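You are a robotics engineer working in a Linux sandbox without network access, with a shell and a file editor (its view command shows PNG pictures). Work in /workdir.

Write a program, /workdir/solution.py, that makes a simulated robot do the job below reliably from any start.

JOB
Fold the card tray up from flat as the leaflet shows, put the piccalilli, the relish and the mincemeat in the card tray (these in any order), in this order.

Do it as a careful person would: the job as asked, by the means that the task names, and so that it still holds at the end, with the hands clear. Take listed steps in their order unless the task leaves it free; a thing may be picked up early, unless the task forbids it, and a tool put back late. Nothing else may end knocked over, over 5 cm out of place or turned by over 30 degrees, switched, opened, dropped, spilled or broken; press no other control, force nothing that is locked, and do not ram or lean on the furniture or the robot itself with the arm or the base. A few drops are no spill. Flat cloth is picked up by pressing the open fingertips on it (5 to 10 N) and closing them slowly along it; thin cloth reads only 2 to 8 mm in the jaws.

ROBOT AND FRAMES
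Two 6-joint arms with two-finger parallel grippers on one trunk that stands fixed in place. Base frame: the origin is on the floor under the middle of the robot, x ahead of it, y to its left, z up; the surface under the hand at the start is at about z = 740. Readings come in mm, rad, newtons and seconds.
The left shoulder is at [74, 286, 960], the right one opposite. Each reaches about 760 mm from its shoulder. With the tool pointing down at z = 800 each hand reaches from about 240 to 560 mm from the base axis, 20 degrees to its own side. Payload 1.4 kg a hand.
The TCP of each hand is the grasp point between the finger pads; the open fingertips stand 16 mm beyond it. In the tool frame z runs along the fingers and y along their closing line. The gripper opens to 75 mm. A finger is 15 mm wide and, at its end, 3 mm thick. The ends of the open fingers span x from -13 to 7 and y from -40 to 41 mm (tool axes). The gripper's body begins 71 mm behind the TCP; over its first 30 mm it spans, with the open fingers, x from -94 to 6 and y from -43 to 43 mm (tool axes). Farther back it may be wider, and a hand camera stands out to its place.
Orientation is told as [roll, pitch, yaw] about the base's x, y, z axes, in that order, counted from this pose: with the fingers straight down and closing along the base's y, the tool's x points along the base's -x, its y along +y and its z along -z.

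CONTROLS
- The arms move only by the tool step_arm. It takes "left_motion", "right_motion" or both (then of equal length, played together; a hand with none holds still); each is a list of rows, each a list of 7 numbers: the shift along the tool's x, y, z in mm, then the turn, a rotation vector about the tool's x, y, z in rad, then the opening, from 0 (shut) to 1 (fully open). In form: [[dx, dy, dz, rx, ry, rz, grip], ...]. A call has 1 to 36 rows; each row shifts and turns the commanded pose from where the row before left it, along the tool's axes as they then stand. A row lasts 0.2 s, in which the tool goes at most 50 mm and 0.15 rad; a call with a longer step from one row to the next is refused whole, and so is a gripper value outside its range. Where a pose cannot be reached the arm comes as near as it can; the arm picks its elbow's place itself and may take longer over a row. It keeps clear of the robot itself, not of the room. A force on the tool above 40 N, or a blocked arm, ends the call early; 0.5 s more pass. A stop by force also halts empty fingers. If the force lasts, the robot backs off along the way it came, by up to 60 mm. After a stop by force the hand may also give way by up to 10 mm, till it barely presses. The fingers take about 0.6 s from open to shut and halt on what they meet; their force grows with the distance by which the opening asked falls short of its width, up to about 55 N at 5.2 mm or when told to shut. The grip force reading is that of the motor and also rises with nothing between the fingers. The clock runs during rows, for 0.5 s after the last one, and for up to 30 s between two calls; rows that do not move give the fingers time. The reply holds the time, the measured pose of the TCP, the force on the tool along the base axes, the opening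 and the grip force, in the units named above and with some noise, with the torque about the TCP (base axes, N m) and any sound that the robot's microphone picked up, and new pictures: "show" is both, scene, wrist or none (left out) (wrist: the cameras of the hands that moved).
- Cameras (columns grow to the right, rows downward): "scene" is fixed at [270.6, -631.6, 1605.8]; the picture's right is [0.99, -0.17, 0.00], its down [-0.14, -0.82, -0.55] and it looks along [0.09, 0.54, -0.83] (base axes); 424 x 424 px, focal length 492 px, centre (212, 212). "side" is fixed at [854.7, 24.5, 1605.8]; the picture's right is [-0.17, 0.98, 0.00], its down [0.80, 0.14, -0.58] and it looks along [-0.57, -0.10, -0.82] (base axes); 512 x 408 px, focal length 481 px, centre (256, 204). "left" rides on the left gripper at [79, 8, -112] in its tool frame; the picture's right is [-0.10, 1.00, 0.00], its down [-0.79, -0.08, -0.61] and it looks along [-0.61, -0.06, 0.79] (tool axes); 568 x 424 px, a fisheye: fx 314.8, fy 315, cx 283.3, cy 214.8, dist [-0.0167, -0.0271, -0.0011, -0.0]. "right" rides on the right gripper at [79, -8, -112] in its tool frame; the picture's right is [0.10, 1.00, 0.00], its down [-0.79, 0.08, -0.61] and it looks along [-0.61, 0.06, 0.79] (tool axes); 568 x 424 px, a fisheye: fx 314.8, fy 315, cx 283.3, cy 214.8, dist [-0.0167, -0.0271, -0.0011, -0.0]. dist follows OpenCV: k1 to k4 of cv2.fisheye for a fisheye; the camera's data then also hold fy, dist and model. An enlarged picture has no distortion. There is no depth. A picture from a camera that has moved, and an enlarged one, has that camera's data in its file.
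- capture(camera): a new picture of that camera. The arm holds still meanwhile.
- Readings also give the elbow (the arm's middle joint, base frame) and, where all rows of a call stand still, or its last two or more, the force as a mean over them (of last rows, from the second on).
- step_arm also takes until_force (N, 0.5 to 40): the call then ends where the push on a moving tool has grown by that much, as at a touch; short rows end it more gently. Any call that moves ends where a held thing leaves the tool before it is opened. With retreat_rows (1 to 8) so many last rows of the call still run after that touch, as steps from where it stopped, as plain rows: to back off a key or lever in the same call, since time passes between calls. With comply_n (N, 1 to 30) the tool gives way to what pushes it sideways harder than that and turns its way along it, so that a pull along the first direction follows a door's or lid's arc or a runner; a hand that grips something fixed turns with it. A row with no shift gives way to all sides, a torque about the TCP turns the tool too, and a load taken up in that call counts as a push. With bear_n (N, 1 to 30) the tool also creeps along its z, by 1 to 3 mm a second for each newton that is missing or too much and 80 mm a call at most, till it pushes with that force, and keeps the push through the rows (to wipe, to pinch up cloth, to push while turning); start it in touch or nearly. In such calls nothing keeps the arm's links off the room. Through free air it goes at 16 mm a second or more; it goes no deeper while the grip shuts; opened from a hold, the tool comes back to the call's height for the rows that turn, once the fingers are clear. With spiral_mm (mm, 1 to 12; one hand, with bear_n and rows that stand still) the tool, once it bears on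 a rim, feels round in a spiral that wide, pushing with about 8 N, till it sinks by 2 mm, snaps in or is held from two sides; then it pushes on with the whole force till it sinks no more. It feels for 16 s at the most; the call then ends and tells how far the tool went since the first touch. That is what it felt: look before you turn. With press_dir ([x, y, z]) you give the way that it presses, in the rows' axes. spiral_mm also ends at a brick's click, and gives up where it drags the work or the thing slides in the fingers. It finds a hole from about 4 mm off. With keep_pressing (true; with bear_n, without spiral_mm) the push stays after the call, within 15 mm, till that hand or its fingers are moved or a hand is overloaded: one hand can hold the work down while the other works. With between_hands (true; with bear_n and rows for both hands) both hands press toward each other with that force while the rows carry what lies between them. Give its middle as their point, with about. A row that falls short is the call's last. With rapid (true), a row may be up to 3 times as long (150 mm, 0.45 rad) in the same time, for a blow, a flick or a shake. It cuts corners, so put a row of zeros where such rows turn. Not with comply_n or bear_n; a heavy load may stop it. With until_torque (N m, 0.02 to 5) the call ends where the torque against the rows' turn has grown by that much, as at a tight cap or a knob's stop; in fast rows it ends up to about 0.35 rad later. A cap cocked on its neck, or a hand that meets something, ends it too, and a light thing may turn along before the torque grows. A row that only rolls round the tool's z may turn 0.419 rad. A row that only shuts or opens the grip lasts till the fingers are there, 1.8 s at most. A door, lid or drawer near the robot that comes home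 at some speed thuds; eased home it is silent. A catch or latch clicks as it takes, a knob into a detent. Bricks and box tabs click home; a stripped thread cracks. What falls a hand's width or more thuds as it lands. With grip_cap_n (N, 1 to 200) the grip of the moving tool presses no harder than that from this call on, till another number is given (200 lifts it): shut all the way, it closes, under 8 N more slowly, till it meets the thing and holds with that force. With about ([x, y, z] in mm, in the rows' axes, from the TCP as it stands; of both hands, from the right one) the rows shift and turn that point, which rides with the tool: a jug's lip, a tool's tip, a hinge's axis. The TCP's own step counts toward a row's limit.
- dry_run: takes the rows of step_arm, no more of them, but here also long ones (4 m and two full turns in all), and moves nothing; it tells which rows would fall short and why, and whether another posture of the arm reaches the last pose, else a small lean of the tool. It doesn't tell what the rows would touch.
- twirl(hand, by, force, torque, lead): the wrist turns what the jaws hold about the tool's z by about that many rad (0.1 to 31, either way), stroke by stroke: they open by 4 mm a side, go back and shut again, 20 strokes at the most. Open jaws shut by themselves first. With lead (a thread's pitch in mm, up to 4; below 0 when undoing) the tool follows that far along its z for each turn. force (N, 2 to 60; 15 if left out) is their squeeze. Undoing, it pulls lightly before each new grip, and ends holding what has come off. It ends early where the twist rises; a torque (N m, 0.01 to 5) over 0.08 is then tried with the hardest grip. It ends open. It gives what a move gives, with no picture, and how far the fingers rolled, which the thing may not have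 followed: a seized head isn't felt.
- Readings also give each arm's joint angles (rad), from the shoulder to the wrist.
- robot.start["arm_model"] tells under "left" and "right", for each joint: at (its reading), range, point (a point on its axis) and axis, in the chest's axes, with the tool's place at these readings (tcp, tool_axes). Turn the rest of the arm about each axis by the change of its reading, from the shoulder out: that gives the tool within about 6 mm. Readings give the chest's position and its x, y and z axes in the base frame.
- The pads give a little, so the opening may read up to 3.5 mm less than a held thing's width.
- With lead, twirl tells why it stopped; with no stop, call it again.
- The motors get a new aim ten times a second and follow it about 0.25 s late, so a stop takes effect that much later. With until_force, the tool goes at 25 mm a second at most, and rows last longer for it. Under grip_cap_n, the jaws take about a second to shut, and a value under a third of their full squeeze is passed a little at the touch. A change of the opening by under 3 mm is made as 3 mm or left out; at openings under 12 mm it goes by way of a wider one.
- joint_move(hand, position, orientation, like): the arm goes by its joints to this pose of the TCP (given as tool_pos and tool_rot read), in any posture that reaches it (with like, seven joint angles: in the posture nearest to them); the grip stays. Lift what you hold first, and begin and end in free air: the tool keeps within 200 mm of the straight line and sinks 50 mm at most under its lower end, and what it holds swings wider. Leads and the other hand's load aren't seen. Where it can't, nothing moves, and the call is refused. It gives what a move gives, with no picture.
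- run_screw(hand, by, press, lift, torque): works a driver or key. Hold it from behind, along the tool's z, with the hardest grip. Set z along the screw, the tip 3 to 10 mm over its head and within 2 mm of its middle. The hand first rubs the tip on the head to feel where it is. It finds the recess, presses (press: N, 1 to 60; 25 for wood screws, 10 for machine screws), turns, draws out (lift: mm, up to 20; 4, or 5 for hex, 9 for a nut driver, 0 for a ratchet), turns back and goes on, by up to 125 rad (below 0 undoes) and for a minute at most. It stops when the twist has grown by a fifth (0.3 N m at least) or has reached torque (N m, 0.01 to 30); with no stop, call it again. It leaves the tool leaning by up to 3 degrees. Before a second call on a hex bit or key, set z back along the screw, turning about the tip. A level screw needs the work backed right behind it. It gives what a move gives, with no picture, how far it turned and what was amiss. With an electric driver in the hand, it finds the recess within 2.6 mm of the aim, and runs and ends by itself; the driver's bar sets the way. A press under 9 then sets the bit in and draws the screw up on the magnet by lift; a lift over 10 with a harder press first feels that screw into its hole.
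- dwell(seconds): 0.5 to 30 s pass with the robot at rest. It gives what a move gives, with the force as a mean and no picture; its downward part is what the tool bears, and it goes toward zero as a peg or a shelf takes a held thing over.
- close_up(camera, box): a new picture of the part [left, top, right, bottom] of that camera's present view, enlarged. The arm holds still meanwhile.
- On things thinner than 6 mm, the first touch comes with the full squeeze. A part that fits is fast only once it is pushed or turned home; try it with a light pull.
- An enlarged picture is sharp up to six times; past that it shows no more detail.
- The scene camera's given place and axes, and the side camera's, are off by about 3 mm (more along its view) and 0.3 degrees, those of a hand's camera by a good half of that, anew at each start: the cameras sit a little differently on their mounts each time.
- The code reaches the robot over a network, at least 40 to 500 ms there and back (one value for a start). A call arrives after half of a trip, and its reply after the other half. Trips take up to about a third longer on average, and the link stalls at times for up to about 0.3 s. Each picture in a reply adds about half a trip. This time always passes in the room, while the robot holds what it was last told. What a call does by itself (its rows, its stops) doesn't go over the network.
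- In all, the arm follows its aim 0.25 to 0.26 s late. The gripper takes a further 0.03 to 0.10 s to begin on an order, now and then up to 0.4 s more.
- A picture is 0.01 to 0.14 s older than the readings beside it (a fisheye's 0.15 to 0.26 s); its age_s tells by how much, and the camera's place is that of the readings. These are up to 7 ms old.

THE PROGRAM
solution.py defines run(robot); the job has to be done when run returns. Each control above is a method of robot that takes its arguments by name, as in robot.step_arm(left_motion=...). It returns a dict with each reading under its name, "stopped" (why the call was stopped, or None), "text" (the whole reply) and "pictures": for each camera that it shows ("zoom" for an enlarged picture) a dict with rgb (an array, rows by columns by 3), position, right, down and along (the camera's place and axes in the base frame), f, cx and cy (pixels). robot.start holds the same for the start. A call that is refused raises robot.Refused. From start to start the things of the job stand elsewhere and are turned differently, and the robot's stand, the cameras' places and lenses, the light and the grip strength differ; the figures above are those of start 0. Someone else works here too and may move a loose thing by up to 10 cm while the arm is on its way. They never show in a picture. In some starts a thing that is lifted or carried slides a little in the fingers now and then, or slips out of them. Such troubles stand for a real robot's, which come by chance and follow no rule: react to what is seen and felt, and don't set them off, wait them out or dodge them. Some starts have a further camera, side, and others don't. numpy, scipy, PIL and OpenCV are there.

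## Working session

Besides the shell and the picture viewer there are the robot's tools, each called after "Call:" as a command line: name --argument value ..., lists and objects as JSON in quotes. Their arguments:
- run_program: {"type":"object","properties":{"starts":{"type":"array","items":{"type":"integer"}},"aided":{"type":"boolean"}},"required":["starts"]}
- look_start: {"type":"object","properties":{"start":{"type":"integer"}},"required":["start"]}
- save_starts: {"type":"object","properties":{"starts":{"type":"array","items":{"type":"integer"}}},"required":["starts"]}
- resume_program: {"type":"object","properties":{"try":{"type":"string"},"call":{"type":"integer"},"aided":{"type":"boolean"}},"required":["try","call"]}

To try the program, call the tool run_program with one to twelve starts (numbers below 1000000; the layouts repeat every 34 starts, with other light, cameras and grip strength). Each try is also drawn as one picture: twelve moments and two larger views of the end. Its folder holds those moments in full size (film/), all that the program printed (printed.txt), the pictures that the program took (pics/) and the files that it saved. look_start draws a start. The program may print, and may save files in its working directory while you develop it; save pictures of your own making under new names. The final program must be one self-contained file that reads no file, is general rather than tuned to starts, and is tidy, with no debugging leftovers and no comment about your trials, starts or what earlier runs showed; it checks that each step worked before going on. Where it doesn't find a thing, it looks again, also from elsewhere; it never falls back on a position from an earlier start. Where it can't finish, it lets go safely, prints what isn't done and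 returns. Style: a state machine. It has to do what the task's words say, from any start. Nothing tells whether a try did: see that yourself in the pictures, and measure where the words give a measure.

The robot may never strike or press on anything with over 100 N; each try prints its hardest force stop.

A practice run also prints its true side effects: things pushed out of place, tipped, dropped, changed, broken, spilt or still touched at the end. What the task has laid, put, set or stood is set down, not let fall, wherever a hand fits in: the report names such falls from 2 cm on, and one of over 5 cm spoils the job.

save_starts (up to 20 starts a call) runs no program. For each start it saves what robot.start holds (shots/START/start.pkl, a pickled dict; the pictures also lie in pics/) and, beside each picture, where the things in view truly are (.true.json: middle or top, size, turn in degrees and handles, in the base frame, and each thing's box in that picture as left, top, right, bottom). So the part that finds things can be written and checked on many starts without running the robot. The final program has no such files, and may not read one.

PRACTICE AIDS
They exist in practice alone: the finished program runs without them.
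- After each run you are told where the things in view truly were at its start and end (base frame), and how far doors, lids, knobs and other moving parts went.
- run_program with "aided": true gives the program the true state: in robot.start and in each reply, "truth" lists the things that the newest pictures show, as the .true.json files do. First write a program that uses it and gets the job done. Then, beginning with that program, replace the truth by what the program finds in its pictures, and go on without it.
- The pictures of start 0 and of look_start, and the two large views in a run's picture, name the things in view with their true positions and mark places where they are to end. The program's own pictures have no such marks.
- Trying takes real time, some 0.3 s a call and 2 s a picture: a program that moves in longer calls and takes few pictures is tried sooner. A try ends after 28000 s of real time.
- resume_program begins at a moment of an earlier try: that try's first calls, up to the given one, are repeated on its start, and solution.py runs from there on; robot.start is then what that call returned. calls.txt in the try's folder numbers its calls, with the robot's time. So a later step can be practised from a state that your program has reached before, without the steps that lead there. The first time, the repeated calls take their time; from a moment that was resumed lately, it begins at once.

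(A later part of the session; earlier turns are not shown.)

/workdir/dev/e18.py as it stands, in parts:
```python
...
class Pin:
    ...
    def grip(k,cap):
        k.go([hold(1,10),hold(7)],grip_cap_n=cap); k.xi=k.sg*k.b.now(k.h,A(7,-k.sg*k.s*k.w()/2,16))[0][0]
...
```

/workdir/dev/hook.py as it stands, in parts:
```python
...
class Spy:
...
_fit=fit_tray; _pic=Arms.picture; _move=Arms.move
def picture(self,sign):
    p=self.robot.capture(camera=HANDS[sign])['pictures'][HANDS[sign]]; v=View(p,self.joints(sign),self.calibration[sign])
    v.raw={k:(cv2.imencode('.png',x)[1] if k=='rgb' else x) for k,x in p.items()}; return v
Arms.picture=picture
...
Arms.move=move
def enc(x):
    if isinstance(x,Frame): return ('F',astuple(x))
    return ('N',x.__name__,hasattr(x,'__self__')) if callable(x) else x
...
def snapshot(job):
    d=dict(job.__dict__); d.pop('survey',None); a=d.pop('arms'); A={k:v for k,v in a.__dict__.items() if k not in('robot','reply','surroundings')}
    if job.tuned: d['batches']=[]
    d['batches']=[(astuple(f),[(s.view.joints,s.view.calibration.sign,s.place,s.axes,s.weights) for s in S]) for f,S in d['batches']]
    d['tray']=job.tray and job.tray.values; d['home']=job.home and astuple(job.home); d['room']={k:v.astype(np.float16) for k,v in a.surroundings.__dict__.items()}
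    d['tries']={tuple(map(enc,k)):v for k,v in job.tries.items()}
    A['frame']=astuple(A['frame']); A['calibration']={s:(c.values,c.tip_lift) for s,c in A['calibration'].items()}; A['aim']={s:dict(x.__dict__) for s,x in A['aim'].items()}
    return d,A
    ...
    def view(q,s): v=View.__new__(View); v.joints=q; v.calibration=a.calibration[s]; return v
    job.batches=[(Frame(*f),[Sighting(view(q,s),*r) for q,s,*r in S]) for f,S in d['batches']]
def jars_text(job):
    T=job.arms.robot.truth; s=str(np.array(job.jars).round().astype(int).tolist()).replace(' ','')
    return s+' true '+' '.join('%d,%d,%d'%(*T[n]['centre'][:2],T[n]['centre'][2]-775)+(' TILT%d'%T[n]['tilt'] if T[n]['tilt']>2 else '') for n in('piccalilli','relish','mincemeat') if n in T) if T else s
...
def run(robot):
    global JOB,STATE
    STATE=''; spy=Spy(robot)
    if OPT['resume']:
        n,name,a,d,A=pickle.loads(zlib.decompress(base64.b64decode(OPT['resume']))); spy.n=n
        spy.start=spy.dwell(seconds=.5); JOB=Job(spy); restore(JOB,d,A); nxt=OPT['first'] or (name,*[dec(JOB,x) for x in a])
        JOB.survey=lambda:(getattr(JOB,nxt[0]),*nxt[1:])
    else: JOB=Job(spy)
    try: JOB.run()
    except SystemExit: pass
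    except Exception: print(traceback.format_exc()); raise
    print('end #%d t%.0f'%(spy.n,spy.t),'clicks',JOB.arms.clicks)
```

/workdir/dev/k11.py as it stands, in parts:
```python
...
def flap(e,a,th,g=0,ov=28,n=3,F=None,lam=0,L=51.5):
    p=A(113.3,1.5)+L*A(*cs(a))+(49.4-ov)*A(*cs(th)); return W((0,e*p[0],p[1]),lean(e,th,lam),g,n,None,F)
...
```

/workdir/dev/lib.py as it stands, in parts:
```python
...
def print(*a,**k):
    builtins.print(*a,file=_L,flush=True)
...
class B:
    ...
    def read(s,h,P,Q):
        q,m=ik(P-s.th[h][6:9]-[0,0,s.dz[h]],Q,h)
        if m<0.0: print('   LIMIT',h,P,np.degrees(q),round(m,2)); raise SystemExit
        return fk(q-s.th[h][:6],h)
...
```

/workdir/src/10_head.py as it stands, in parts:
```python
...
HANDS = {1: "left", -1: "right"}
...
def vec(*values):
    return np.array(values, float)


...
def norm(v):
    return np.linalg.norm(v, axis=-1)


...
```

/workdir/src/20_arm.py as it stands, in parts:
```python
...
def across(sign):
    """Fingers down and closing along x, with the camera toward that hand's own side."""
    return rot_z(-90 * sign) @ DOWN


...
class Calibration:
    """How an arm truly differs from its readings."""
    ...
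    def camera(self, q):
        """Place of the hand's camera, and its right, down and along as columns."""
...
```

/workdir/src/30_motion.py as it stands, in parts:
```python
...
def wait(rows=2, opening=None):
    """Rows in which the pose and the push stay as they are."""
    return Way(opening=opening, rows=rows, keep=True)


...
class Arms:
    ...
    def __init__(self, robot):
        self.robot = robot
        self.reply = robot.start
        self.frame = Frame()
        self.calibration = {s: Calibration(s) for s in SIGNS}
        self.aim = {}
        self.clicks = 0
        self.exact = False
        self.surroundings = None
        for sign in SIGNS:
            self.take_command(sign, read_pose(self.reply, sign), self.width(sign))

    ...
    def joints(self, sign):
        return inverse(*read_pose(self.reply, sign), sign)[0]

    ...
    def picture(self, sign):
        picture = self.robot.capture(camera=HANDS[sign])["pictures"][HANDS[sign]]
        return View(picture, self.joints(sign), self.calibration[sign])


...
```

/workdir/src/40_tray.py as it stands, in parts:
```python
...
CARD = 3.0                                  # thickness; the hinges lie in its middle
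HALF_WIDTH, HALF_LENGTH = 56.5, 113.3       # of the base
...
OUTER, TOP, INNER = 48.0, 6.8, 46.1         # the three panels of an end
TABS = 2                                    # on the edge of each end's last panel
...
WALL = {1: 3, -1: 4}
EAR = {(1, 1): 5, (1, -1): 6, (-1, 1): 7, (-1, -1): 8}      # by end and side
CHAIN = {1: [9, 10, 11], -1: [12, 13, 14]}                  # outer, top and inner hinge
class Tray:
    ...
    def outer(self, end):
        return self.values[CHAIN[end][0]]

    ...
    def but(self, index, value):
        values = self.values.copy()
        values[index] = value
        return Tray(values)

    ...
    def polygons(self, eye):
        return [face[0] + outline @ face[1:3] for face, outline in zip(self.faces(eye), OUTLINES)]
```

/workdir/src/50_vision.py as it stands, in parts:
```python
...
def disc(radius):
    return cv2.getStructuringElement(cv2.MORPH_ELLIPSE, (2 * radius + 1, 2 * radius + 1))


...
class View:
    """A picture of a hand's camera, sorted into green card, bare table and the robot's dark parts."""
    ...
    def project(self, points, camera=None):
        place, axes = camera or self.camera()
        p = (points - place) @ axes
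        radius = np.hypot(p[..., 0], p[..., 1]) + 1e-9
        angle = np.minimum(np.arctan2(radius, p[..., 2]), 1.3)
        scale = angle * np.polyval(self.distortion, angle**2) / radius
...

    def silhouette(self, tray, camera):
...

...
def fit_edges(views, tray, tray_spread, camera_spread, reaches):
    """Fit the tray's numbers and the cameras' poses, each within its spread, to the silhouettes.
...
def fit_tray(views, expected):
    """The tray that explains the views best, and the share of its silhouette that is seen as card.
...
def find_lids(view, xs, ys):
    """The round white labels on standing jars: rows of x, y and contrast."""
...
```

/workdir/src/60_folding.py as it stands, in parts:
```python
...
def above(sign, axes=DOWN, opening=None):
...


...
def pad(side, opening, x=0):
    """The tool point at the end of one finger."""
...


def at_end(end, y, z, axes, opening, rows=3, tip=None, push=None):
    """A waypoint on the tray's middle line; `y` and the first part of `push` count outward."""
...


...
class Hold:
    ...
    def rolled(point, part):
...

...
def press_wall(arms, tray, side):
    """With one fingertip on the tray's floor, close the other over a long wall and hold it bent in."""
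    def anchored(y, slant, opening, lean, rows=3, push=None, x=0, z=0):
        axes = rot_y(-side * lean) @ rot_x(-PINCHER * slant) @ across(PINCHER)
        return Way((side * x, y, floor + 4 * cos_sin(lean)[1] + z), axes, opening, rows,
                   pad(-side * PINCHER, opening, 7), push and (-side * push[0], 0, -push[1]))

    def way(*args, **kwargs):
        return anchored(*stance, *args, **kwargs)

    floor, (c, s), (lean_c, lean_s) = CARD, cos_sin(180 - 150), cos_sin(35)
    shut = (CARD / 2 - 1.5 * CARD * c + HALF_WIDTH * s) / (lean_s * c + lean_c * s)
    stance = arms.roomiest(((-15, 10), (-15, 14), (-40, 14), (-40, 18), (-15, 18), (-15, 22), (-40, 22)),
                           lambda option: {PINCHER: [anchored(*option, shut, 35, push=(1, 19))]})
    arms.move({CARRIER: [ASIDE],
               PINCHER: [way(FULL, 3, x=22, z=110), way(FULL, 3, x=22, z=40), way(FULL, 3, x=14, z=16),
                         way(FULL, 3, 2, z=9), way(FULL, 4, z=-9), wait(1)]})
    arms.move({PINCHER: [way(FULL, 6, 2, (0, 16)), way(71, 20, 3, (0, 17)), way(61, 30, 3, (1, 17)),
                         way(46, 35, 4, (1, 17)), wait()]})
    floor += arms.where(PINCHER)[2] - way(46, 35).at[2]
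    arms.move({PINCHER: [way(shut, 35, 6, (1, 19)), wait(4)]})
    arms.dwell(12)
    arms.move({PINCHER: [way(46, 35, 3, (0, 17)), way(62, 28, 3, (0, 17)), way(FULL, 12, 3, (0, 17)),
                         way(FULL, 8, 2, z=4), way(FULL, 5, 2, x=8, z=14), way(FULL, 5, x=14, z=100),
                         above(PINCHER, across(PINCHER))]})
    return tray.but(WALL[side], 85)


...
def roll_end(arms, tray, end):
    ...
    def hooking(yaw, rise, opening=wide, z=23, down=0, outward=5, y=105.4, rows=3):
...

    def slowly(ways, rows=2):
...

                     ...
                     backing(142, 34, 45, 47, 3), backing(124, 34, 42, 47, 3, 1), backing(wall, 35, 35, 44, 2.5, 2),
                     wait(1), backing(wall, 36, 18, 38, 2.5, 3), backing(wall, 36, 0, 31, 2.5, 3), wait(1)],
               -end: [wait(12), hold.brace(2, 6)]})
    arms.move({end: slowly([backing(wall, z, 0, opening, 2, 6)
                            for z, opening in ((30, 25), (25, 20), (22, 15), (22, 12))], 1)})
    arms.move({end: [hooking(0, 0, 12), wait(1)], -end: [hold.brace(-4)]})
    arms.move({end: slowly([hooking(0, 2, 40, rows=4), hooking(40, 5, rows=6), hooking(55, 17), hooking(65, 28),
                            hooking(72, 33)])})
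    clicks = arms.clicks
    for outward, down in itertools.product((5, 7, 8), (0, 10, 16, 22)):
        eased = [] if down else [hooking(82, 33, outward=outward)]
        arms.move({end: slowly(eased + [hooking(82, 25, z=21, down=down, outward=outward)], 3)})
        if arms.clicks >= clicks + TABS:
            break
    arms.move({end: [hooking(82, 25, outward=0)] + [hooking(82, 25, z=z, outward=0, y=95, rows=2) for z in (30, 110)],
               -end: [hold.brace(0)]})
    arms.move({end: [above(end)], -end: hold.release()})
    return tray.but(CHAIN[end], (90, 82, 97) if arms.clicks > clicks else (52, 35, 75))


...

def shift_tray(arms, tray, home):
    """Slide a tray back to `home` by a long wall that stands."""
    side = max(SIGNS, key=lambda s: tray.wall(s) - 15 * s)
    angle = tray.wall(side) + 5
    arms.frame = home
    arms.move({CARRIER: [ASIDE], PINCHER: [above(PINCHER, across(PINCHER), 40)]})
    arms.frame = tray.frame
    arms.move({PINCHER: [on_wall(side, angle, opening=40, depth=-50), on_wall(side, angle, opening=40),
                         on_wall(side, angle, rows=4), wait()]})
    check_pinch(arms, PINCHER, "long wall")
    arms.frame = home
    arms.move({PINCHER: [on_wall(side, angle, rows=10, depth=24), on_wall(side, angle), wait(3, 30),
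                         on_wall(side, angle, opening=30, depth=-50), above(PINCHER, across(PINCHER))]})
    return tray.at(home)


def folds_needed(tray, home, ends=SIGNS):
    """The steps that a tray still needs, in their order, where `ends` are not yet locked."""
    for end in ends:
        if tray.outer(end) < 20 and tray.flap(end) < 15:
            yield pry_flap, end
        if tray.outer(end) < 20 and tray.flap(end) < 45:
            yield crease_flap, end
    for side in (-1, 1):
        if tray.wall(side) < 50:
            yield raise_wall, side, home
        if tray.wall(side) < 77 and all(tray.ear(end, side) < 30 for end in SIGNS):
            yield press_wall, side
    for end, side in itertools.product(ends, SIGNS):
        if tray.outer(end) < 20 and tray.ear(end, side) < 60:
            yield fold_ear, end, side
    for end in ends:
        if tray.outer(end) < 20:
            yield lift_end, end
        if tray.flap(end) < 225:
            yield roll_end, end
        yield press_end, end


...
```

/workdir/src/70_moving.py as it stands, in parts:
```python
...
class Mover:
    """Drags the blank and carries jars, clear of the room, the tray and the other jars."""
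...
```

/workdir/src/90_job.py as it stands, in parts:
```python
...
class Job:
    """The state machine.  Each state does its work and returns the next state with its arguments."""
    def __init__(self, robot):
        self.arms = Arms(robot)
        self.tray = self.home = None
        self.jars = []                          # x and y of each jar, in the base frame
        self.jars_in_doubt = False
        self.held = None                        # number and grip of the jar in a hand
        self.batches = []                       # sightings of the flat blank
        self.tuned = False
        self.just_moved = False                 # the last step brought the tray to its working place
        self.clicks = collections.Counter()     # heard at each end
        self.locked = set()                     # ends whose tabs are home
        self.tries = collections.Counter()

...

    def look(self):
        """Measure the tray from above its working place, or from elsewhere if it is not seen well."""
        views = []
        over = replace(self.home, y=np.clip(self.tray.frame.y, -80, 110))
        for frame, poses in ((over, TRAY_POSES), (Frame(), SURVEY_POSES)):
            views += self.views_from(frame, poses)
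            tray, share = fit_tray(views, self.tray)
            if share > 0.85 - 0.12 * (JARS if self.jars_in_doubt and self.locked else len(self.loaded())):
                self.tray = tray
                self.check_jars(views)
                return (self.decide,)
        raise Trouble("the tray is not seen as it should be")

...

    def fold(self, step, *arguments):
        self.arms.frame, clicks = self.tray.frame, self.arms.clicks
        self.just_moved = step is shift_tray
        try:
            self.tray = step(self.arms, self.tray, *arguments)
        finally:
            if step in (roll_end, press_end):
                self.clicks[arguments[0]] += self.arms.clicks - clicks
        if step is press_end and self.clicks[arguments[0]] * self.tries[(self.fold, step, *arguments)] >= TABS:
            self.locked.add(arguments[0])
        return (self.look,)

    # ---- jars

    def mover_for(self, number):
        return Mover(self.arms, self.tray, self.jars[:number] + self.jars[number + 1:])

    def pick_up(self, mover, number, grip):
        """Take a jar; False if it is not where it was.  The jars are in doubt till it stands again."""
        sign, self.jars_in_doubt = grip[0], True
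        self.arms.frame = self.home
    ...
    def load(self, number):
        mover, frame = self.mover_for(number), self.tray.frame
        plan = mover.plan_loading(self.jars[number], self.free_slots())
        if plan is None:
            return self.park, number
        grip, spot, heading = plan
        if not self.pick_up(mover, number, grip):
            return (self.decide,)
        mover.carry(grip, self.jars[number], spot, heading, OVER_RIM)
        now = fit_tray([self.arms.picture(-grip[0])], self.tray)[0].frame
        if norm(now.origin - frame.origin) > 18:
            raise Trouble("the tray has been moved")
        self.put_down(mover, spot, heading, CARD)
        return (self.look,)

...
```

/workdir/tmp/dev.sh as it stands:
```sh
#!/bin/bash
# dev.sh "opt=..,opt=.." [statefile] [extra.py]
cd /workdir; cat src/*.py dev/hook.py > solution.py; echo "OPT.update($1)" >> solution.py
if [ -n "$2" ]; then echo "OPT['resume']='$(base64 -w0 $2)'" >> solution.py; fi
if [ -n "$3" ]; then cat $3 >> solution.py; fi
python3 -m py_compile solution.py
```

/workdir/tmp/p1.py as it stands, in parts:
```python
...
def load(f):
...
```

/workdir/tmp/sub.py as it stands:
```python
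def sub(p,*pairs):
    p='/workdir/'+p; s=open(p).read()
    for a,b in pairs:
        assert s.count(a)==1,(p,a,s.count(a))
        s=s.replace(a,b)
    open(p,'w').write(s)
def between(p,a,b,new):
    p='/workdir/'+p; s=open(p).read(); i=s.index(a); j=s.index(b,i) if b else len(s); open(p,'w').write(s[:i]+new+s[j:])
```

```bash
cd /workdir; sed -n '1,/^def find_lids/p' src/50_vision.py; ls runs/09*/look*.pkl runs/08[67]*/look*.pkl | wc -l
```

```text
# ------------------------------------------------------------------------ vision

def disc(radius):
    return cv2.getStructuringElement(cv2.MORPH_ELLIPSE, (2 * radius + 1, 2 * radius + 1))


def sample(image, pixels, outside=0.0):
    """Values of an image between its pixels; `pixels` has rows and columns of points."""
    pixels = np.asarray(pixels, np.float32) - 0.5
    return cv2.remap(image.astype(np.float32), pixels[..., 0], pixels[..., 1], cv2.INTER_LINEAR,
                     borderMode=cv2.BORDER_CONSTANT, borderValue=outside)


class View:
    """A picture of a hand's camera, sorted into green card, bare table and the robot's dark parts."""

    def __init__(self, picture, joints, calibration):
        self.joints, self.calibration = joints, calibration
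        self.focal, self.centre = vec(picture["f"], picture["fy"]), vec(picture["cx"], picture["cy"])
        self.distortion = np.r_[np.asarray(picture["dist"], float)[::-1], 1.0]
        rgb = picture["rgb"].astype(np.float32)
        self.contrast, self.blue = rgb[..., 1] - rgb[..., 0], rgb[..., 2] + 4
        smooth = cv2.GaussianBlur(rgb, (0, 0), 0.8) + 4
        green, pale = np.log(smooth[..., 1] / smooth[..., 0]), np.log(smooth[..., 2] / smooth[..., 1])
        red, light = pale - 1.3 * green, smooth.mean(2)
        woody = (red < 0.03) & (pale < -0.25) & (green < -0.08)
        woody &= light >= (np.median(light[woody]) if woody.any() else 0)
        red, pale, light = (a - np.median(a[woody]) if woody.any() else a for a in (red, pale, np.log(light)))
        self.card = green > 0.12
        self.table = (abs(red) < 0.11) & (pale > -0.25) & (pale < 0.12) & (light > -1.2)
        dark = ((light < -1.2) | ((light < -0.6) & (pale > 0.15))) & ~self.card
        self.hidden = cv2.dilate(cv2.morphologyEx(dark.astype(np.uint8), cv2.MORPH_OPEN, disc(3)), disc(2)) > 0
        self.evidence = np.where(self.card, 1, np.where(self.hidden, 0, -1)).astype(np.float32)

    def camera(self):
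        return self.calibration.camera(self.joints)

    def project(self, points, camera=None):
        place, axes = camera or self.camera()
        p = (points - place) @ axes
        radius = np.hypot(p[..., 0], p[..., 1]) + 1e-9
        angle = np.minimum(np.arctan2(radius, p[..., 2]), 1.3)
        scale = angle * np.polyval(self.distortion, angle**2) / radius
        return self.centre + self.focal * p[..., :2] * scale[..., None]

    def silhouette(self, tray, camera):
        mask = np.zeros(self.card.shape, np.uint8)
        polygons = tray.polygons(camera[0])
        corners = np.round((self.project(np.vstack(polygons), camera) - 0.5) * 16).astype(np.int32)
        for polygon in np.split(corners, np.cumsum([len(p) for p in polygons])[:-1]):
            cv2.fillPoly(mask, [polygon], 1, shift=4)
        return mask

    def find_edges(self, tray, camera, reach):
        """Where the tray's silhouette is seen: its edge samples, their pixels and the normals there."""
        points, normals = tray.edges(camera[0])
        pixels = self.project(points, camera)
        ahead = self.project(points + np.cross(normals, tray.panels()[EDGE_PANELS, 3]), camera) - pixels
        out = np.c_[ahead[:, 1], -ahead[:, 0]] / (norm(ahead)[:, None] + 1e-9)
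        out *= np.sign(((self.project(points + normals, camera) - pixels) * out).sum(1))[:, None]
        steps = np.arange(-reach - 3, reach + 3.01, 0.5)
        lines = pixels[:, None] + steps[None, :, None] * out[:, None]
        mask = cv2.morphologyEx(self.silhouette(tray, camera), cv2.MORPH_CLOSE, disc(2))
        near = sample(mask, pixels[:, None] + vec(-3, 2.5, 5)[None, :, None] * out[:, None])
        on_rim = (near[:, 0] > 0.9) & (near[:, 1:].max(1) < 0.1)
        contrast, evidence = sample(self.contrast, lines), sample(self.evidence, lines)
        fall = (contrast[:, 4:-8] - contrast[:, 8:-4]) * ((evidence[:, :-12] > 0.9) & (evidence[:, 12:] < -0.9))
        rows, best = np.arange(len(fall)), np.clip(fall.argmax(1), 1, fall.shape[1] - 2)
        before, peak, after = (fall[rows, best + k] for k in (-1, 0, 1))
        offset = steps[6 + best] + 0.5 * np.clip(0.5 * (before - after) / (before - 2 * peak + after - 1e-6), -1, 1)
        found = on_rim & (peak > 3) & (before > 0) & (after > 0)
        return np.flatnonzero(found), (pixels + offset[:, None] * out)[found], out[found]


def nudged(camera, change):
    return camera[0] + change[:3], from_rotvec(change[3:]) @ camera[1]


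def fit_edges(views, tray, tray_spread, camera_spread, reaches):
    """Fit the tray's numbers and the cameras' poses, each within its spread, to the silhouettes.

    Gives the tray, the cameras, the fit's Jacobian and the misfits in pixels.
    """
    free = np.flatnonzero(tray_spread)
    spread = np.r_[tray_spread[free], np.tile(camera_spread, len(views))]
    cameras = [view.camera() for view in views]

    def unpack(x):
        changes = x[len(free):].reshape(-1, 6)
        return tray.but(free, tray.values[free] + x[:len(free)]), list(map(nudged, cameras, changes))

    def misfits(x):
        now, poses = unpack(x)
        return np.concatenate([((view.project(now.edges(pose[0])[0][index], pose) - pixels) * out).sum(1)
                               for view, pose, (index, pixels, out) in zip(views, poses, edges)])

    def residuals(x, soft):
        e = misfits(x)
        return np.r_[np.sign(e) * soft * np.sqrt(np.log1p((e / soft)**2)), x / spread]

    x = np.zeros(len(spread))
    for reach in reaches:
        now, poses = unpack(x)
        edges = [view.find_edges(now, pose, reach) for view, pose in zip(views, poses)]
        fit = least_squares(residuals, x, x_scale=spread, args=(max(0.7, reach / 5),), max_nfev=8)
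        x = fit.x
    return (*unpack(x), fit.jac, misfits(x))


def table_grid(xs, ys, height):
    x, y = np.meshgrid(xs, ys, indexing="ij")
    return np.stack([x, y, np.full_like(x, TABLE + height, float)], -1)


def blank_template(yaw, cell):
    """+1 on the flat blank and -1 in a band round it, with the blank's middle in the centre."""
    half = int(260 / cell)
    mask = np.zeros((2 * half + 1, 2 * half + 1), np.uint8)
    for polygon in Tray.flat(Frame(yaw=yaw)).polygons(vec(0, 0, 2 * TABLE)):
        cv2.fillPoly(mask, [np.round(polygon[:, 1::-1] / cell + half).astype(np.int32)], 1)
    return 2 * mask.astype(np.float32) - cv2.dilate(mask, disc(int(24 / cell)))


def match_blank(view, yaws, cell=6.0):
    """The share of the blank that is seen, and its frame, where it best matches the view."""
    xs, ys = np.arange(-60, 1000, cell), np.arange(-800, 800, cell)
    evidence = sample(view.evidence, view.project(table_grid(xs, ys, CARD)))
    matches = []
    for yaw in yaws:
        template = blank_template(yaw, cell)
        _, score, _, (j, i) = cv2.minMaxLoc(cv2.matchTemplate(evidence, template, cv2.TM_CCORR))
        half = len(template) // 2
        matches.append((score / abs(template).sum(), Frame(xs[i + half], ys[j + half], yaw)))
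    return max(matches, key=lambda match: match[0])


@dataclass
class Sighting:
    """A camera's pose in the frame of the flat blank, and the weights of its errors."""
    view: View
    place: np.ndarray
    axes: np.ndarray
    weights: np.ndarray


def sight_blank(view, frame):
    """Measure the camera's pose from the outline of the flat blank; None if too little shows."""
    spread = vec(40, 40, 40, 0.12, 0.12, 0.12)
    _, [(place, axes)], jac, misfits = fit_edges([view], Tray.flat(frame), np.zeros(15), spread, (20, 12, 6, 3, 3))
    if len(misfits) < 55 or np.median(abs(misfits)) > 0.6:
        return None
    covariance = np.linalg.inv(jac.T @ jac) + np.diag(vec(0.7, 0.7, 0.7, 0.0025, 0.0025, 0.0025)**2)
    weights = np.linalg.inv(np.linalg.cholesky(covariance))
    return Sighting(view, frame.from_base(place), frame.axes.T @ axes, weights)


def calibrate(calibrations, batches):
    """Fit both arms' errors to batches [(frame of the blank, sightings)]; gives the fitted frames."""
    spread = np.tile(Calibration.SPREAD, 2)

    def apply(x):
        for sign, values in zip(SIGNS, x[:30].reshape(2, 15)):
            calibrations[sign].values = values.copy()
        return [Frame(*pose) for pose in x[30:].reshape(-1, 3)]

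    def residuals(x):
        errors = []
        for frame, (_, sightings) in zip(apply(x), batches):
            for seen in sightings:
                place, axes = seen.view.camera()
                turn = to_rotvec(axes @ (frame.axes @ seen.axes).T)
                errors.append(seen.weights @ np.r_[place - frame.to_base(seen.place), turn])
        return np.concatenate(errors + [x[:30] / spread])

    start = np.concatenate([calibrations[s].values for s in SIGNS] + [(f.x, f.y, f.yaw) for f, _ in batches])
    scale = np.r_[spread, np.tile((10, 10, 2), len(batches))]
    return apply(least_squares(residuals, start, x_scale=scale, loss="soft_l1", f_scale=2.5, max_nfev=30).x)


def find_blank(views):
    """The flat blank's frame and the sightings of it, from views that may be badly calibrated."""
    share, frame = max((match_blank(view, np.arange(-90, 90, 6)) for view in views), key=lambda m: m[0])
    if share < 0.5:
        return None, []
    sightings = []
    for view in views:
        share, own = match_blank(view, frame.yaw + np.arange(-12, 13, 3))
        if share > 0.35 and norm(own.origin - frame.origin) < 110:
            sightings.append(sight_blank(view, own))
    return frame, [seen for seen in sightings if seen]


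# The states that an end goes through: flat, flap up by either hinge, creased, half rolled, rolled.
CHAIN_STATES = ((0, 0, 0), (0, 0, 30), (0, 0, 62), (0, 55, 0), (45, 0, 62), (45, 45, 23), (75, 60, 60), (90, 85, 94))


def fit_tray(views, expected):
    """The tray that explains the views best, and the share of its silhouette that is seen as card.

    What the silhouettes do not tell stays as expected.
    """
    cameras = [view.camera() for view in views]

    def masks(tray):
        return [view.silhouette(tray, camera) for view, camera in zip(views, cameras)]

    def score(tray):
        seen = sum(cv2.mean(view.evidence, mask)[0] * cv2.countNonZero(mask) for view, mask in zip(views, masks(tray)))
        return seen / len(views) - abs(tray.values - expected.values)[3:].sum()

    def climb(tray, moves, scales):
        best = score(tray)
        for scale in scales:
            for move in moves * 2:
                for step in (scale * move, -scale * move):
                    while (better := score(Tray(tray.values + step))) > best:
                        tray, best = Tray(tray.values + step), better
        return tray

    unit = np.eye(15)
    shifts = [unit[0], unit[1], 0.4 * unit[2]]
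    bends = [2 * unit[k] for k in range(3, 15)]
    bends += [2 * (unit[a] - unit[b]) for chain in CHAIN.values() for a, b in itertools.combinations(chain, 2)]
    choices = ([(index, range(0, 91, 15)) for index in WALL.values()]
               + [(index, range(-30, 91, 15)) for index in EAR.values()]
               + [(chain, CHAIN_STATES) for chain in CHAIN.values()])
    tray = climb(expected, shifts, (24, 8, 3))
    for scales in ((6, 3), (1.5,)):
        for index, values in choices:
            tray = max([tray] + [tray.but(index, value) for value in values], key=score)
        tray = climb(tray, shifts + bends, scales)
    spread = vec(8, 8, 3, *[8] * 12)
    tray = fit_edges(views, tray, spread, vec(1, 1, 1, 0.004, 0.004, 0.004), (6, 3))[0]
    inside = np.concatenate([view.evidence[mask > 0] for view, mask in zip(views, masks(tray))])
    return tray, (inside > 0).sum() / max(1, (inside != 0).sum())


def find_lids(view, xs, ys):
515
```

```bash
cd /workdir; cat > tmp/ev.py <<'E'
import sys,pickle,zlib,glob,re,os
src=''.join(open(f).read() for f in sorted(glob.glob('/workdir/src/*.py')))
exec(src)
for f in os.environ.get('X','').split(): exec(open(f).read())
np.set_printoptions(precision=1,suppress=True,linewidth=200)
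def looks(pat):
    for d in sorted(glob.glob('/workdir/runs/'+pat)):
        steps=[(int(m[1]),m[2]) for m in re.finditer(r'^@(\d+) t\d+ (.*)',open(d+'/log.txt').read(),re.M)]
        for f in sorted(glob.glob(d+'/look*.pkl')):
            n=int(f[-7:-4]); lab=[s for k,s in steps if k<n]
            yield f,(lab[-1] if lab else '')
def get(f):
    raw,exp,true,fit=pickle.load(open(f,'rb')); V=[]
    for p,q,s,vals,lift in raw:
        p=dict(p); p['rgb']=cv2.imdecode(p['rgb'],1); v=View(p,q,Calibration(s,vals,lift)); v.rgb=p['rgb']; V.append(v)
    return V,exp,true,fit
if __name__=='__main__':
    res=collections.defaultdict(list)
    for pat in ('087*','093*'):
      for f,lab in looks(pat):
        raw,exp,true,fit=pickle.load(open(f,'rb'))
        if true is not None and len(raw)==4: res[lab.split()[0]].append(fit-true)
    for k,v in res.items():
        v=np.array(v); print('%-12s'%k,len(v),'mean',np.nanmean(v[:,:5],0),'sd',np.nanstd(v[:,:5],0),'max',np.nanmax(abs(v[:,[0,1,2,3,4,9,12]]),0))
E
python3 tmp/ev.py
```

```text
drag         26 mean [-1.6 -0.5 -0.  -0.5  0.4] sd [4.1 2.5 0.5 0.5 0.4] max [7.6 4.6 1.  1.5 1.2 2.1 2.8]
tune         14 mean [-1.1 -0.5 -0.1 -0.5  0.3] sd [4.1 2.4 0.4 0.4 0.3] max [7.5 4.5 0.8 1.5 0.9 2.3 2.2]
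pry_flap     28 mean [-1.9 -1.  -0.2 -0.7  0.3] sd [4.2 2.5 0.4 0.2 0.3] max [9.1 5.4 0.8 1.2 1.  1.7 1.6]
crease_flap  28 mean [-1.8 -1.1 -0.1 -0.5  0.4] sd [4.  2.5 0.4 0.2 0.4] max [9.  5.3 1.  0.8 1.2 2.8 1.5]
raise_wall   26 mean [-0.4 -1.2 -0.2  0.6 -0.7] sd [4.6 2.8 0.4 1.4 1.1] max [9.3 6.1 1.  3.3 3.1 6.8 5.9]
press_wall   24 mean [ 0.4 -1.3 -0.1 -0.8 -1.1] sd [3.6 2.7 0.4 3.8 0.9] max [ 7.8  5.1  1.1 11.3  2.9  5.6  7.3]
shift_tray   5 mean [ 5.1 -2.1 -0.5 -1.3 -3.7] sd [1.5 4.  0.4 7.5 1.6] max [ 6.6  5.5  1.1 10.7  5.7  8.2  2. ]
fold_ear     48 mean [-0.1 -1.7 -0.1  0.7 -0.6] sd [3.6 2.6 0.4 0.8 0.7] max [8.7 6.3 1.2 3.6 3.5 5.5 7.9]
lift_end     22 mean [ 0.1 -1.6 -0.3  0.8 -0.5] sd [3.2 2.8 0.5 1.3 1.3] max [7.4 6.8 1.  6.6 6.4 6.9 5. ]
roll_end     27 mean [-0.4 -2.4 -0.4  1.  -0.9] sd [3.5 4.  0.5 1.7 1.6] max [10.9 13.4  1.2  8.4  7.6 18.8 12. ]
park         17 mean [-2.4 -0.3 -0.1  0.1  0.4] sd [4.5 2.5 0.4 0.7 0.6] max [8.5 5.3 1.2 1.8 1.3 2.7 2. ]
recover      10 mean [-5.  -0.1 -0.3 -0.2  0.1] sd [4.2 1.8 0.3 1.2 0.7] max [8.6 5.  0.6 1.8 0.9 2.8 1.5]
press_end    21 mean [ 0.2 -1.3 -0.3  1.2 -0.8] sd [2.3 2.5 0.5 2.1 1.9] max [4.8 5.5 1.1 9.1 8.3 3.7 4.5]
load         27 mean [ 0.7 -1.5 -0.3  2.  -1.2] sd [2.9 3.  0.5 3.  2.7] max [ 7.1  6.9  1.1 10.   8.2 68.  91.2]
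seek_jars    7 mean [ 1.9 -1.8 -0.2  4.9 -4.4] sd [6.1 2.1 0.2 4.8 4.2] max [ 8.2  4.4  0.5 10.5  8.9  7.5  8.4]
```

```bash
cd /workdir; cat > tmp/ev2.py <<'E'
exec(open('/workdir/tmp/ev.py').read().split("if __name__")[0])
refit=len(sys.argv)>2
for d in sorted(glob.glob('/workdir/runs/087*')+glob.glob('/workdir/runs/093*')):
    L=list(looks(os.path.basename(d))); base=[]
    for f,lab in L:
        raw,exp,true,fit=pickle.load(open(f,'rb'))
        if lab.split()[0] in('pry_flap','crease_flap','fold_ear'): base.append((fit-true)[:3])
    if not base: continue
    b=np.median(base,0); s=''
    for f,lab in L:
        raw,exp,true,fit=pickle.load(open(f,'rb')); k=lab.split()[0]
        if k in sys.argv[1].split(',') and len(raw)==4:
            e=fit-true; e[:3]-=b; c=CHAIN[int(lab.split()[1])] if k in('roll_end','press_end','lift_end') else [9,12]
            if abs(e[:2]).max()>2.5 or abs(e[3:5]).max()>4 or abs(e[[9,12]]).max()>7: print(f[14:-4],lab,e[:3],e[3:5].round(),'true',true[c].round(),'fit',fit[c].round(),'exp',exp[c].round())
E
python3 tmp/ev2.py press_wall,fold_ear,lift_end,roll_end,press_end,load,shift_tray
```

```text
087_start16/look134 shift_tray [ 3.6 -0.3  0.2] [-11.  -2.] true [0. 0.] fit [ 3. -1.] exp [1. 1.]
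087_start16/look142 shift_tray [ 4.4 -0.7  0.6] [-10.  -2.] true [0. 0.] fit [ 3. -1.] exp [ 3. -1.]
087_start16/look173 shift_tray [ 4.5 -0.6 -0.5] [ 5. -6.] true [0. 0.] fit [5. 1.] exp [3. 1.]
087_start21/look353 roll_end -1 [-2.  -8.4  0.1] [ 1. -0.] true [52. 39. 75.] fit [64. 76. 84.] exp [90. 82. 97.]
087_start21/look401 load 2 [-0.5 -1.8 -0.3] [ 1. -0.] true [89. 89.] fit [ 88. 150.] exp [89. 90.]
087_start21/look420 load 0 [-0.7 -1.4 -0.4] [ 1. -1.] true [89. 89.] fit [ 88. 174.] exp [ 88. 150.]
087_start21/look439 load 1 [ 4.2 -1.3 -0.2] [ 7. -5.] true [89. 89.] fit [ 86. 181.] exp [ 88. 174.]
087_start29/look181 shift_tray [ 6.5  1.1 -0.4] [ 6. -6.] true [0. 0.] fit [8. 0.] exp [3. 1.]
087_start29/look336 press_end 1 [ 2.7 -0.1 -0.4] [ 3. -1.] true [46. 24. 72.] fit [45. 74. 84.] exp [90. 90. 90.]
093_start1/look205 fold_ear -1 1 [-0.1  0.2 -0.1] [-0.  0.] true [-0.  0.] fit [-0.  8.] exp [-1.  6.]
093_start10/look198 press_wall 1 [ 4.4 -1.7  0.7] [ 4. -3.] true [0. 0.] fit [ 3. -0.] exp [-1.  0.]
093_start10/look212 fold_ear 1 1 [ 2.6 -1.6  0.5] [ 4. -4.] true [ 0. -0.] fit [1. 2.] exp [ 3. -0.]
093_start20/look212 press_wall -1 [ 3.1 -0.6 -0.1] [-11.  -1.] true [0. 0.] fit [ 3. -2.] exp [ 1. -0.]
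093_start20/look329 roll_end 1 [ 2.9 -0.8 -0.8] [ 3. -2.] true [89. 85. 94.] fit [86. 87. 97.] exp [90. 82. 97.]
093_start20/look340 press_end 1 [ 3.8 -0.7 -0.8] [ 5. -4.] true [89. 86. 93.] fit [87. 96. 92.] exp [90. 90. 90.]
093_start20/look354 lift_end -1 [ 3.8 -2.1 -0.3] [ 7. -6.] true [40.  2. 51.] fit [38. 46.  7.] exp [38.  2. 53.]
093_start20/look373 roll_end -1 [ 7.  -0.3  0.3] [ 8. -8.] true [ 90.  79. 100.] fit [90. 85. 97.] exp [90. 82. 97.]
093_start20/look384 press_end -1 [ 7.  -0.3  0.5] [ 9. -8.] true [ 90.  79. 100.] fit [89. 96. 92.] exp [90. 90. 90.]
093_start20/look403 load 2 [ 7.  -0.8  0.4] [ 9. -8.] true [89. 90.] fit [86. 88.] exp [86. 89.]
093_start20/look421 load 1 [ 7.5 -1.4  0.3] [10. -7.] true [89. 90.] fit [88. 88.] exp [86. 88.]
093_start20/look439 load 0 [ 6.6 -1.1  0.4] [ 9. -8.] true [89. 90.] fit [157.  84.] exp [88. 88.]
093_start3/look175 fold_ear 1 1 [ 2.7 -1.1 -0.2] [ 2. -1.] true [ 0. -0.] fit [0. 2.] exp [5. 2.]
093_start3/look327 load 2 [-0.5 -0.8 -0.5] [ 1. -0.] true [89. 90.] fit [ 87. 150.] exp [89. 90.]
093_start3/look345 load 0 [-0.6 -0.9 -0.5] [ 1. -0.] true [89. 90.] fit [ 87. 175.] exp [ 87. 150.]
093_start3/look364 load 1 [-0.2 -0.4 -0.5] [ 1. -0.] true [89. 90.] fit [ 87. 178.] exp [ 87. 175.]
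093_start4/look139 press_wall -1 [ 1.2 -0.5  0.1] [-5. -0.] true [0. 0.] fit [-3. -2.] exp [-1.  0.]
093_start6/look196 press_wall 1 [ 1.4 -0.1 -0.2] [ 2. -2.] true [0. 0.] fit [3. 7.] exp [3. 2.]
093_start6/look397 load 1 [ 5.9 -0.2 -0.3] [ 7. -6.] true [89. 89.] fit [85. 90.] exp [89. 89.]
093_start8/look139 press_wall -1 [1.3 0.5 0.2] [-6. -0.] true [0. 0.] fit [-1. -3.] exp [ 1. -0.]
093_start8/look260 roll_end 1 [ 3.1 -0.5 -0.9] [ 4. -4.] true [ 90.  70. 109.] fit [91. 29. 71.] exp [52. 35. 75.]
093_start8/look316 roll_end 1 [ -2.4 -12.6  -0.6] [ 0. -1.] true [ 90.  70. 109.] fit [71. 36. 62.] exp [52. 35. 75.]
093_start9/look152 press_wall -1 [ 3.7 -0.2 -0.3] [-11.  -2.] true [0. 0.] fit [ 3. -2.] exp [ 1. -0.]
```

```bash
cd /workdir; cat > tmp/ov.py <<'E'
exec(open('/workdir/tmp/ev.py').read().split("if __name__")[0])
rows=[]
for name in sys.argv[1:]:
    V,exp,true,fit=get('/workdir/runs/%s.pkl'%name); T=fit_tray(V,Tray(exp))[0] if os.environ.get('RE') else Tray(fit); ims=[]
    for v in V[:4]:
        im=v.rgb.copy(); cam=v.camera()
        im[v.card&~cv2.erode(v.card.astype(np.uint8),disc(1)).astype(bool)]=(255,255,0)
        for P in T.polygons(cam[0]): cv2.polylines(im,[np.round(v.project(P,cam)).astype(np.int32)],True,(255,0,0),1)
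        ims.append(im[0:380,60:500])
    rows.append(np.hstack(ims[:1]+ims[2:4]))
cv2.imwrite('/workdir/tmp/a.png',np.vstack(rows)[...,::-1])
E
python3 tmp/ov.py 093_start20/look373 093_start8/look316
```

```text
(no output)
```

View /workdir/tmp/a.png

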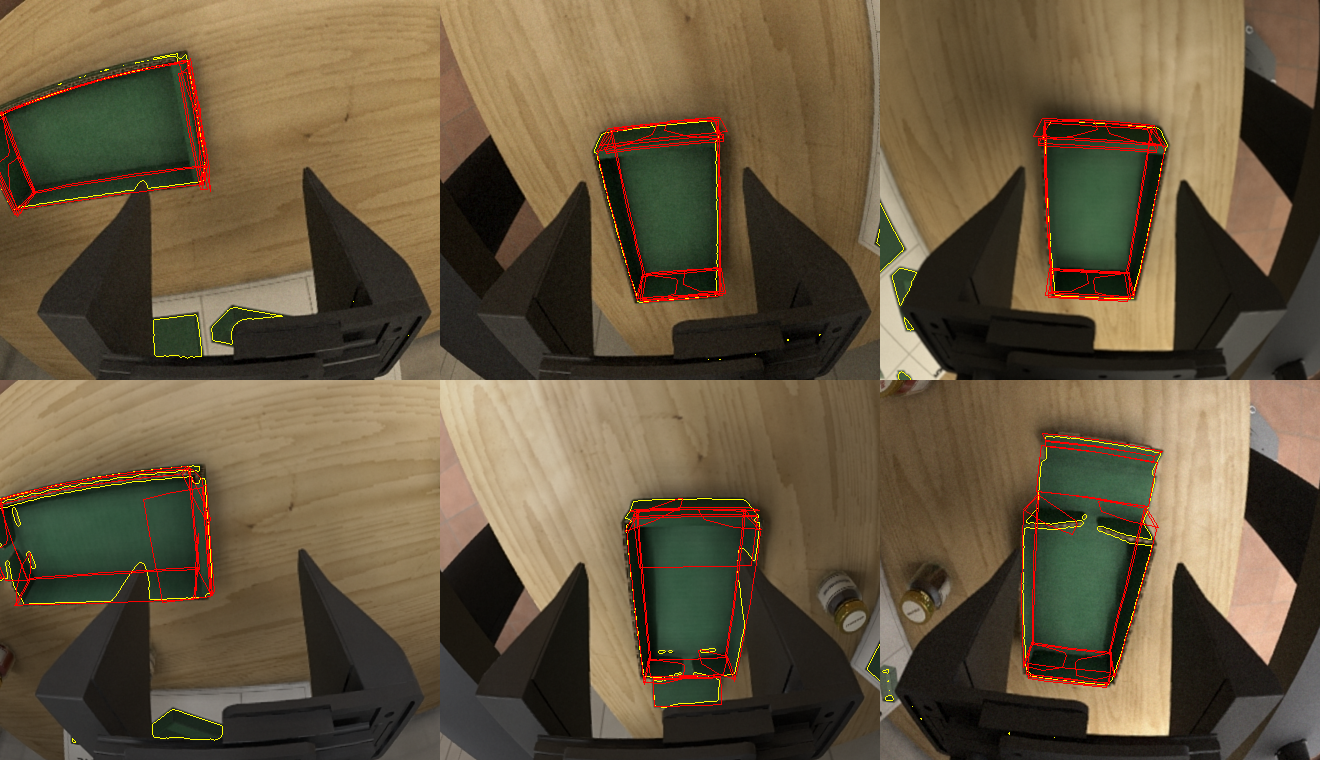

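```bash
cd /workdir; cat > tmp/e.py <<'E'
exec(open('/workdir/tmp/sub.py').read())
between('src/50_vision.py',"# The states that an end goes through","def find_lids(",'''# The states that an end goes through: flat, flap up by either hinge, creased, half rolled, rolled.
CHAIN_STATES = ((0, 0, 0), (0, 0, 30), (0, 0, 54), (0, 55, 0), (40, 2, 53), (52, 35, 75), (90, 75, 104))


def fit_tray(views, expected, known=()):
    """The tray that explains the views best, and the share of its silhouette that is seen as card.

    The numbers with the indices `known`, and what the silhouettes do not tell, stay as expected.
    """
    cameras = [view.camera() for view in views]
    free = np.isin(np.arange(15), known, invert=True)
    reluctance = vec(0, 0, 0, 30, 30, *[1] * 10)        # pixels that a degree has to explain
    unit = np.eye(15)
    shifts = [unit[0], unit[1], 0.4 * unit[2]]
    bends = [2 * unit[k] for k in range(3, 15) if free[k]]
    bends += [2 * (unit[a] - unit[b]) for chain in CHAIN.values() for a, b in itertools.combinations(chain, 2) if free[a]]
    choices = ([(index, range(0, 91, 15)) for index in WALL.values()]
               + [(index, range(-30, 91, 15)) for index in EAR.values()]
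               + [(chain, CHAIN_STATES) for chain in CHAIN.values()])

    def masks(tray):
        return [view.silhouette(tray, camera) for view, camera in zip(views, cameras)]

    def score(tray):
        seen = sum(cv2.mean(view.evidence, mask)[0] * cv2.countNonZero(mask) for view, mask in zip(views, masks(tray)))
        return seen / len(views) - reluctance @ abs(tray.values - expected.values)

    def choose(tray):
        for index, values in choices:
            if free[index].all():
                tray = max([tray] + [tray.but(index, value) for value in values], key=score)
        return tray

    def climb(tray, moves, scales):
        best = score(tray)
        for scale in scales:
            for move in moves * 2:
                for step in (scale * move, -scale * move):
                    while (better := score(Tray(tray.values + step))) > best:
                        tray, best = Tray(tray.values + step), better
        return tray

    tray = max((choose(climb(first, shifts, (24, 8, 3))) for first in (expected, choose(expected))), key=score)
    tray = climb(choose(climb(tray, shifts + bends, (6, 3))), shifts + bends, (1.5,))
    spread = vec(8, 8, 3, 1, 1, *[8] * 10) * free
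    tray = fit_edges(views, tray, spread, vec(1, 1, 1, 0.004, 0.004, 0.004), (6, 3))[0]
    inside = np.concatenate([view.evidence[mask > 0] for view, mask in zip(views, masks(tray))])
    return tray, (inside > 0).sum() / max(1, (inside != 0).sum())


''')
E
python3 tmp/e.py; cat > tmp/ev3.py <<'E'
exec(open('/workdir/tmp/ev.py').read().split("if __name__")[0])
import time
from multiprocessing import Pool
def one(d):
    L=list(looks(os.path.basename(d))); base=[]; out=[]
    for f,lab in L:
        raw,exp,true,fit=pickle.load(open(f,'rb'))
        if lab.split()[0] in('pry_flap','crease_flap','tune'): base.append((fit-true)[:3])
    if not base: return out
    b=np.median(base,0); prev=None; locked=set()
    for f,lab in L:
        k=lab.split()[0]
        if k not in sys.argv[1].split(','): continue
        V,exp,true,fit=get(f)
        if len(V)!=4: continue
        exp=exp.copy()
        if prev is not None and k!='raise_wall':
            keep=[i for i in (3,4) if not(k=='press_wall' and i==WALL[int(lab.split()[1])])]; exp[keep]=prev[keep]
        if k=='press_wall': exp[WALL[int(lab.split()[1])]]=83
        if k=='press_end' and true[CHAIN[int(lab.split()[1])][1]]>78: locked.add(int(lab.split()[1]))
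        known=[]
        for e in locked: known+=CHAIN[e]+[EAR[e,1],EAR[e,-1],3,4]; exp[CHAIN[e]]=(90,85,95); exp[[EAR[e,1],EAR[e,-1]]]=90; exp[3:5]=88.5
        t=time.time(); T,share=fit_tray(V,Tray(exp),known); t=time.time()-t; prev=T.values; e=T.values-true; e[:3]-=b
        out.append((k,e,t,share))
        c=CHAIN[int(lab.split()[1])] if k in('roll_end','press_end','lift_end') else [9,12]
        if abs(e[:2]).max()>3 or abs(e[3:5]).max()>4 or abs(e[[9,12]]).max()>8: print(f[14:-4],lab,e[:3],e[3:5].round(),'true',true[c].round(),'fit',T.values[c].round(),'exp',exp[c].round(),flush=True)
    return out
with Pool(2) as p: R=sum(p.map(one,sorted(glob.glob('/workdir/runs/087*')+glob.glob('/workdir/runs/093*')),1),[])
for k in sys.argv[1].split(','):
    v=np.array([r[1] for r in R if r[0]==k]); print(k,len(v),'mean',np.nanmean(v[:,:5],0),'sd',np.nanstd(v[:,:5],0),'t %.1f'%np.mean([r[2] for r in R if r[0]==k]),'share %.2f'%min(r[3] for r in R if r[0]==k))
E
OMP_NUM_THREADS=1 timeout 570 python3 tmp/ev3.py press_wall,lift_end,roll_end,press_end,load
```

```text
087_start16/look126 press_wall -1 [ 5.8 -1.6  0.1] [-9. -2.] true [0. 0.] fit [3. 0.] exp [1. 0.]
087_start29/look336 press_end 1 [ 2.7 -1.  -0.4] [ 4. -3.] true [46. 24. 72.] fit [43. 81. 85.] exp [90. 90. 90.]
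093_start10/look198 press_wall 1 [ 3.8 -1.5  0.7] [ 4. -4.] true [0. 0.] fit [2. 2.] exp [-1.  0.]
093_start10/look270 lift_end 1 [ 4.4 -1.8 -0.6] [ 6. -5.] true [41.  2. 50.] fit [ 46. -25.  69.] exp [38.  2. 53.]
093_start20/look212 press_wall -1 [ 4.1 -0.9 -0.3] [-10.  -1.] true [0. 0.] fit [ 3. -2.] exp [ 1. -0.]
093_start3/look161 press_wall 1 [ 4.1 -0.8 -0. ] [ 2. -2.] true [0. 0.] fit [1. 2.] exp [6. 4.]
093_start4/look139 press_wall -1 [ 3.1 -0.3  0.3] [-7. -1.] true [0. 0.] fit [ 0. -2.] exp [-1.  0.]
093_start6/look289 roll_end 1 [ 4. -2. -1.] [ 4. -4.] true [89. 83. 96.] fit [ 86.  89. 100.] exp [90. 82. 97.]
093_start9/look152 press_wall -1 [ 5.2 -0.3 -0.4] [-10.  -2.] true [0. 0.] fit [4. 1.] exp [ 1. -0.]
press_wall 24 mean [ 1.7 -0.3 -0.  -1.3 -1.1] sd [1.9 0.6 0.4 3.9 1. ] t 1.6 share 0.91
lift_end 22 mean [ 0.6 -0.4 -0.3  1.2 -0.3] sd [1.1 0.7 0.3 1.1 1.3] t 1.3 share 0.89
roll_end 27 mean [ 0.1 -0.4 -0.2  0.3 -0.6] sd [1.1 0.6 0.5 1.2 0.8] t 1.3 share 0.90
press_end 21 mean [-0.4 -0.2 -0.2  0.1 -0.2] sd [0.8 0.6 0.4 1.2 1. ] t 0.9 share 0.90
load 27 mean [-0.7  0.  -0.2 -0.9 -0.9] sd [0.4 0.5 0.4 0.  0. ] t 0.6 share 0.55
```

```bash
cd /workdir; cat > tmp/e.py <<'E'
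exec(open('/workdir/tmp/sub.py').read())
between('src/60_folding.py',"    clicks = arms.clicks\n    for outward","    arms.move({end: [hooking(82, 25, outward=0)]",'''    arms.clicks = 0
    for (outward, hardest), part in itertools.product(((5, 22), (7, 24), (8, 26)), (0, 0.45, 0.72, 1)):
        eased = [] if part else [hooking(82, 33, outward=outward)]
        arms.move({end: slowly(eased + [hooking(82, 25, z=21, down=part * hardest, outward=outward)], 3)})
        if arms.clicks >= TABS:
            break
''')
between('src/60_folding.py',"    return tray.but(CHAIN[end], (90, 82, 97) if","def shift_tray(",'''    return tray.but(CHAIN[end], (90, 82, 97) if arms.clicks else (52, 35, 75))


def press_end(arms, tray, end):
    """Press on the middle of a rolled end's top, and harder while a tab has not clicked."""
    def on_top(z, down=0):
        return [at_end(end, HALF_LENGTH - 6, z, across(end), 0, tip=pad(1, 0, 1), push=(0, -down)), wait()]

    top = OUTER + CARD
    arms.move({end: on_top(110) + on_top(top + 7) + on_top(top - 3), -end: [above(-end)]})
    for force in (10, 17, 23, 27, 31):
        if force < 25 or arms.clicks < TABS:
            arms.move({end: on_top(top, force)})
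    arms.move({end: on_top(top + 40) + [above(end)]})
    return tray.but(CHAIN[end], (90, 87, 92))


''')
sub('src/60_folding.py',("        if tray.flap(end) < 225:\n","        if tray.outer(end) < 75:\n"),("return tray.but(WALL[side], 85)","return tray.but(WALL[side], 83)"))
sub('src/90_job.py',("        self.clicks = collections.Counter()     # heard at each end\n",""),
("fit_tray(views, self.tray)\n","fit_tray(views, self.tray, self.fixed_hinges())\n"),
("fit_tray([self.arms.picture(-grip[0])], self.tray)[0].frame","fit_tray([self.arms.picture(-grip[0])], self.tray, self.fixed_hinges())[0].frame"),
('''    def look(self):''','''    def fixed_hinges(self):
        """The hinges that a locked end holds."""
        return [k for end in self.locked for k in CHAIN[end] + [EAR[end, 1], EAR[end, -1], *WALL.values()]]

    def look(self):'''))
between('src/90_job.py',"    def fold(self, step","    # ---- jars",'''    def fold(self, step, *arguments):
        self.arms.frame, self.just_moved = self.tray.frame, step is shift_tray
        self.tray = step(self.arms, self.tray, *arguments)
        if step is press_end and self.arms.clicks * self.tries[(self.fold, step, *arguments)] >= TABS:
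            self.locked.add(arguments[0])
            self.tray, self.arms.clicks = self.tray.but(self.fixed_hinges(), 89), 0
        return (self.look,)

''')
sub('src/30_motion.py',("        self.clicks = 0\n","        self.clicks = 0             # heard since an end was rolled\n"))
sub('dev/hook.py',("def picture(self,sign):\n    p=self.robot.capture(camera=HANDS[sign])['pictures'][HANDS[sign]]; v=View(p,self.joints(sign),self.calibration[sign])\n","def picture(self,sign):\n    p=self.robot.capture(camera=HANDS[sign])['pictures'][HANDS[sign]]; v=self.last_view=View(p,self.joints(sign),self.calibration[sign])\n"),
("if k not in('robot','reply','surroundings')}","if k not in('robot','reply','surroundings','last_view')}"),
("def enc(x):","""_hover=Mover.hover
def hover(self,jar,grip):
    r=_hover(self,jar,grip); spy=self.arms.robot
    pickle.dump((raw([self.arms.last_view]),jar,grip,jars_text(JOB)),open('hover%03d.pkl'%spy.n,'wb'))
    if r is None or norm(r-jar)>8: print('   hover',jar,grip,'saw',r)
    return r
Mover.hover=hover
def enc(x):"""),
("    JOB=Job(spy); restore","    JOB=Job(spy); restore") if False else ("def jars_text(job):","def jars_text(job):"))
E
python3 tmp/e.py;  tmp/dev.sh "once=('load',),no_recover=True,stop=('seek_jars',)" runs/093_start9/state358.pkl
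```

```text
(no output)
```

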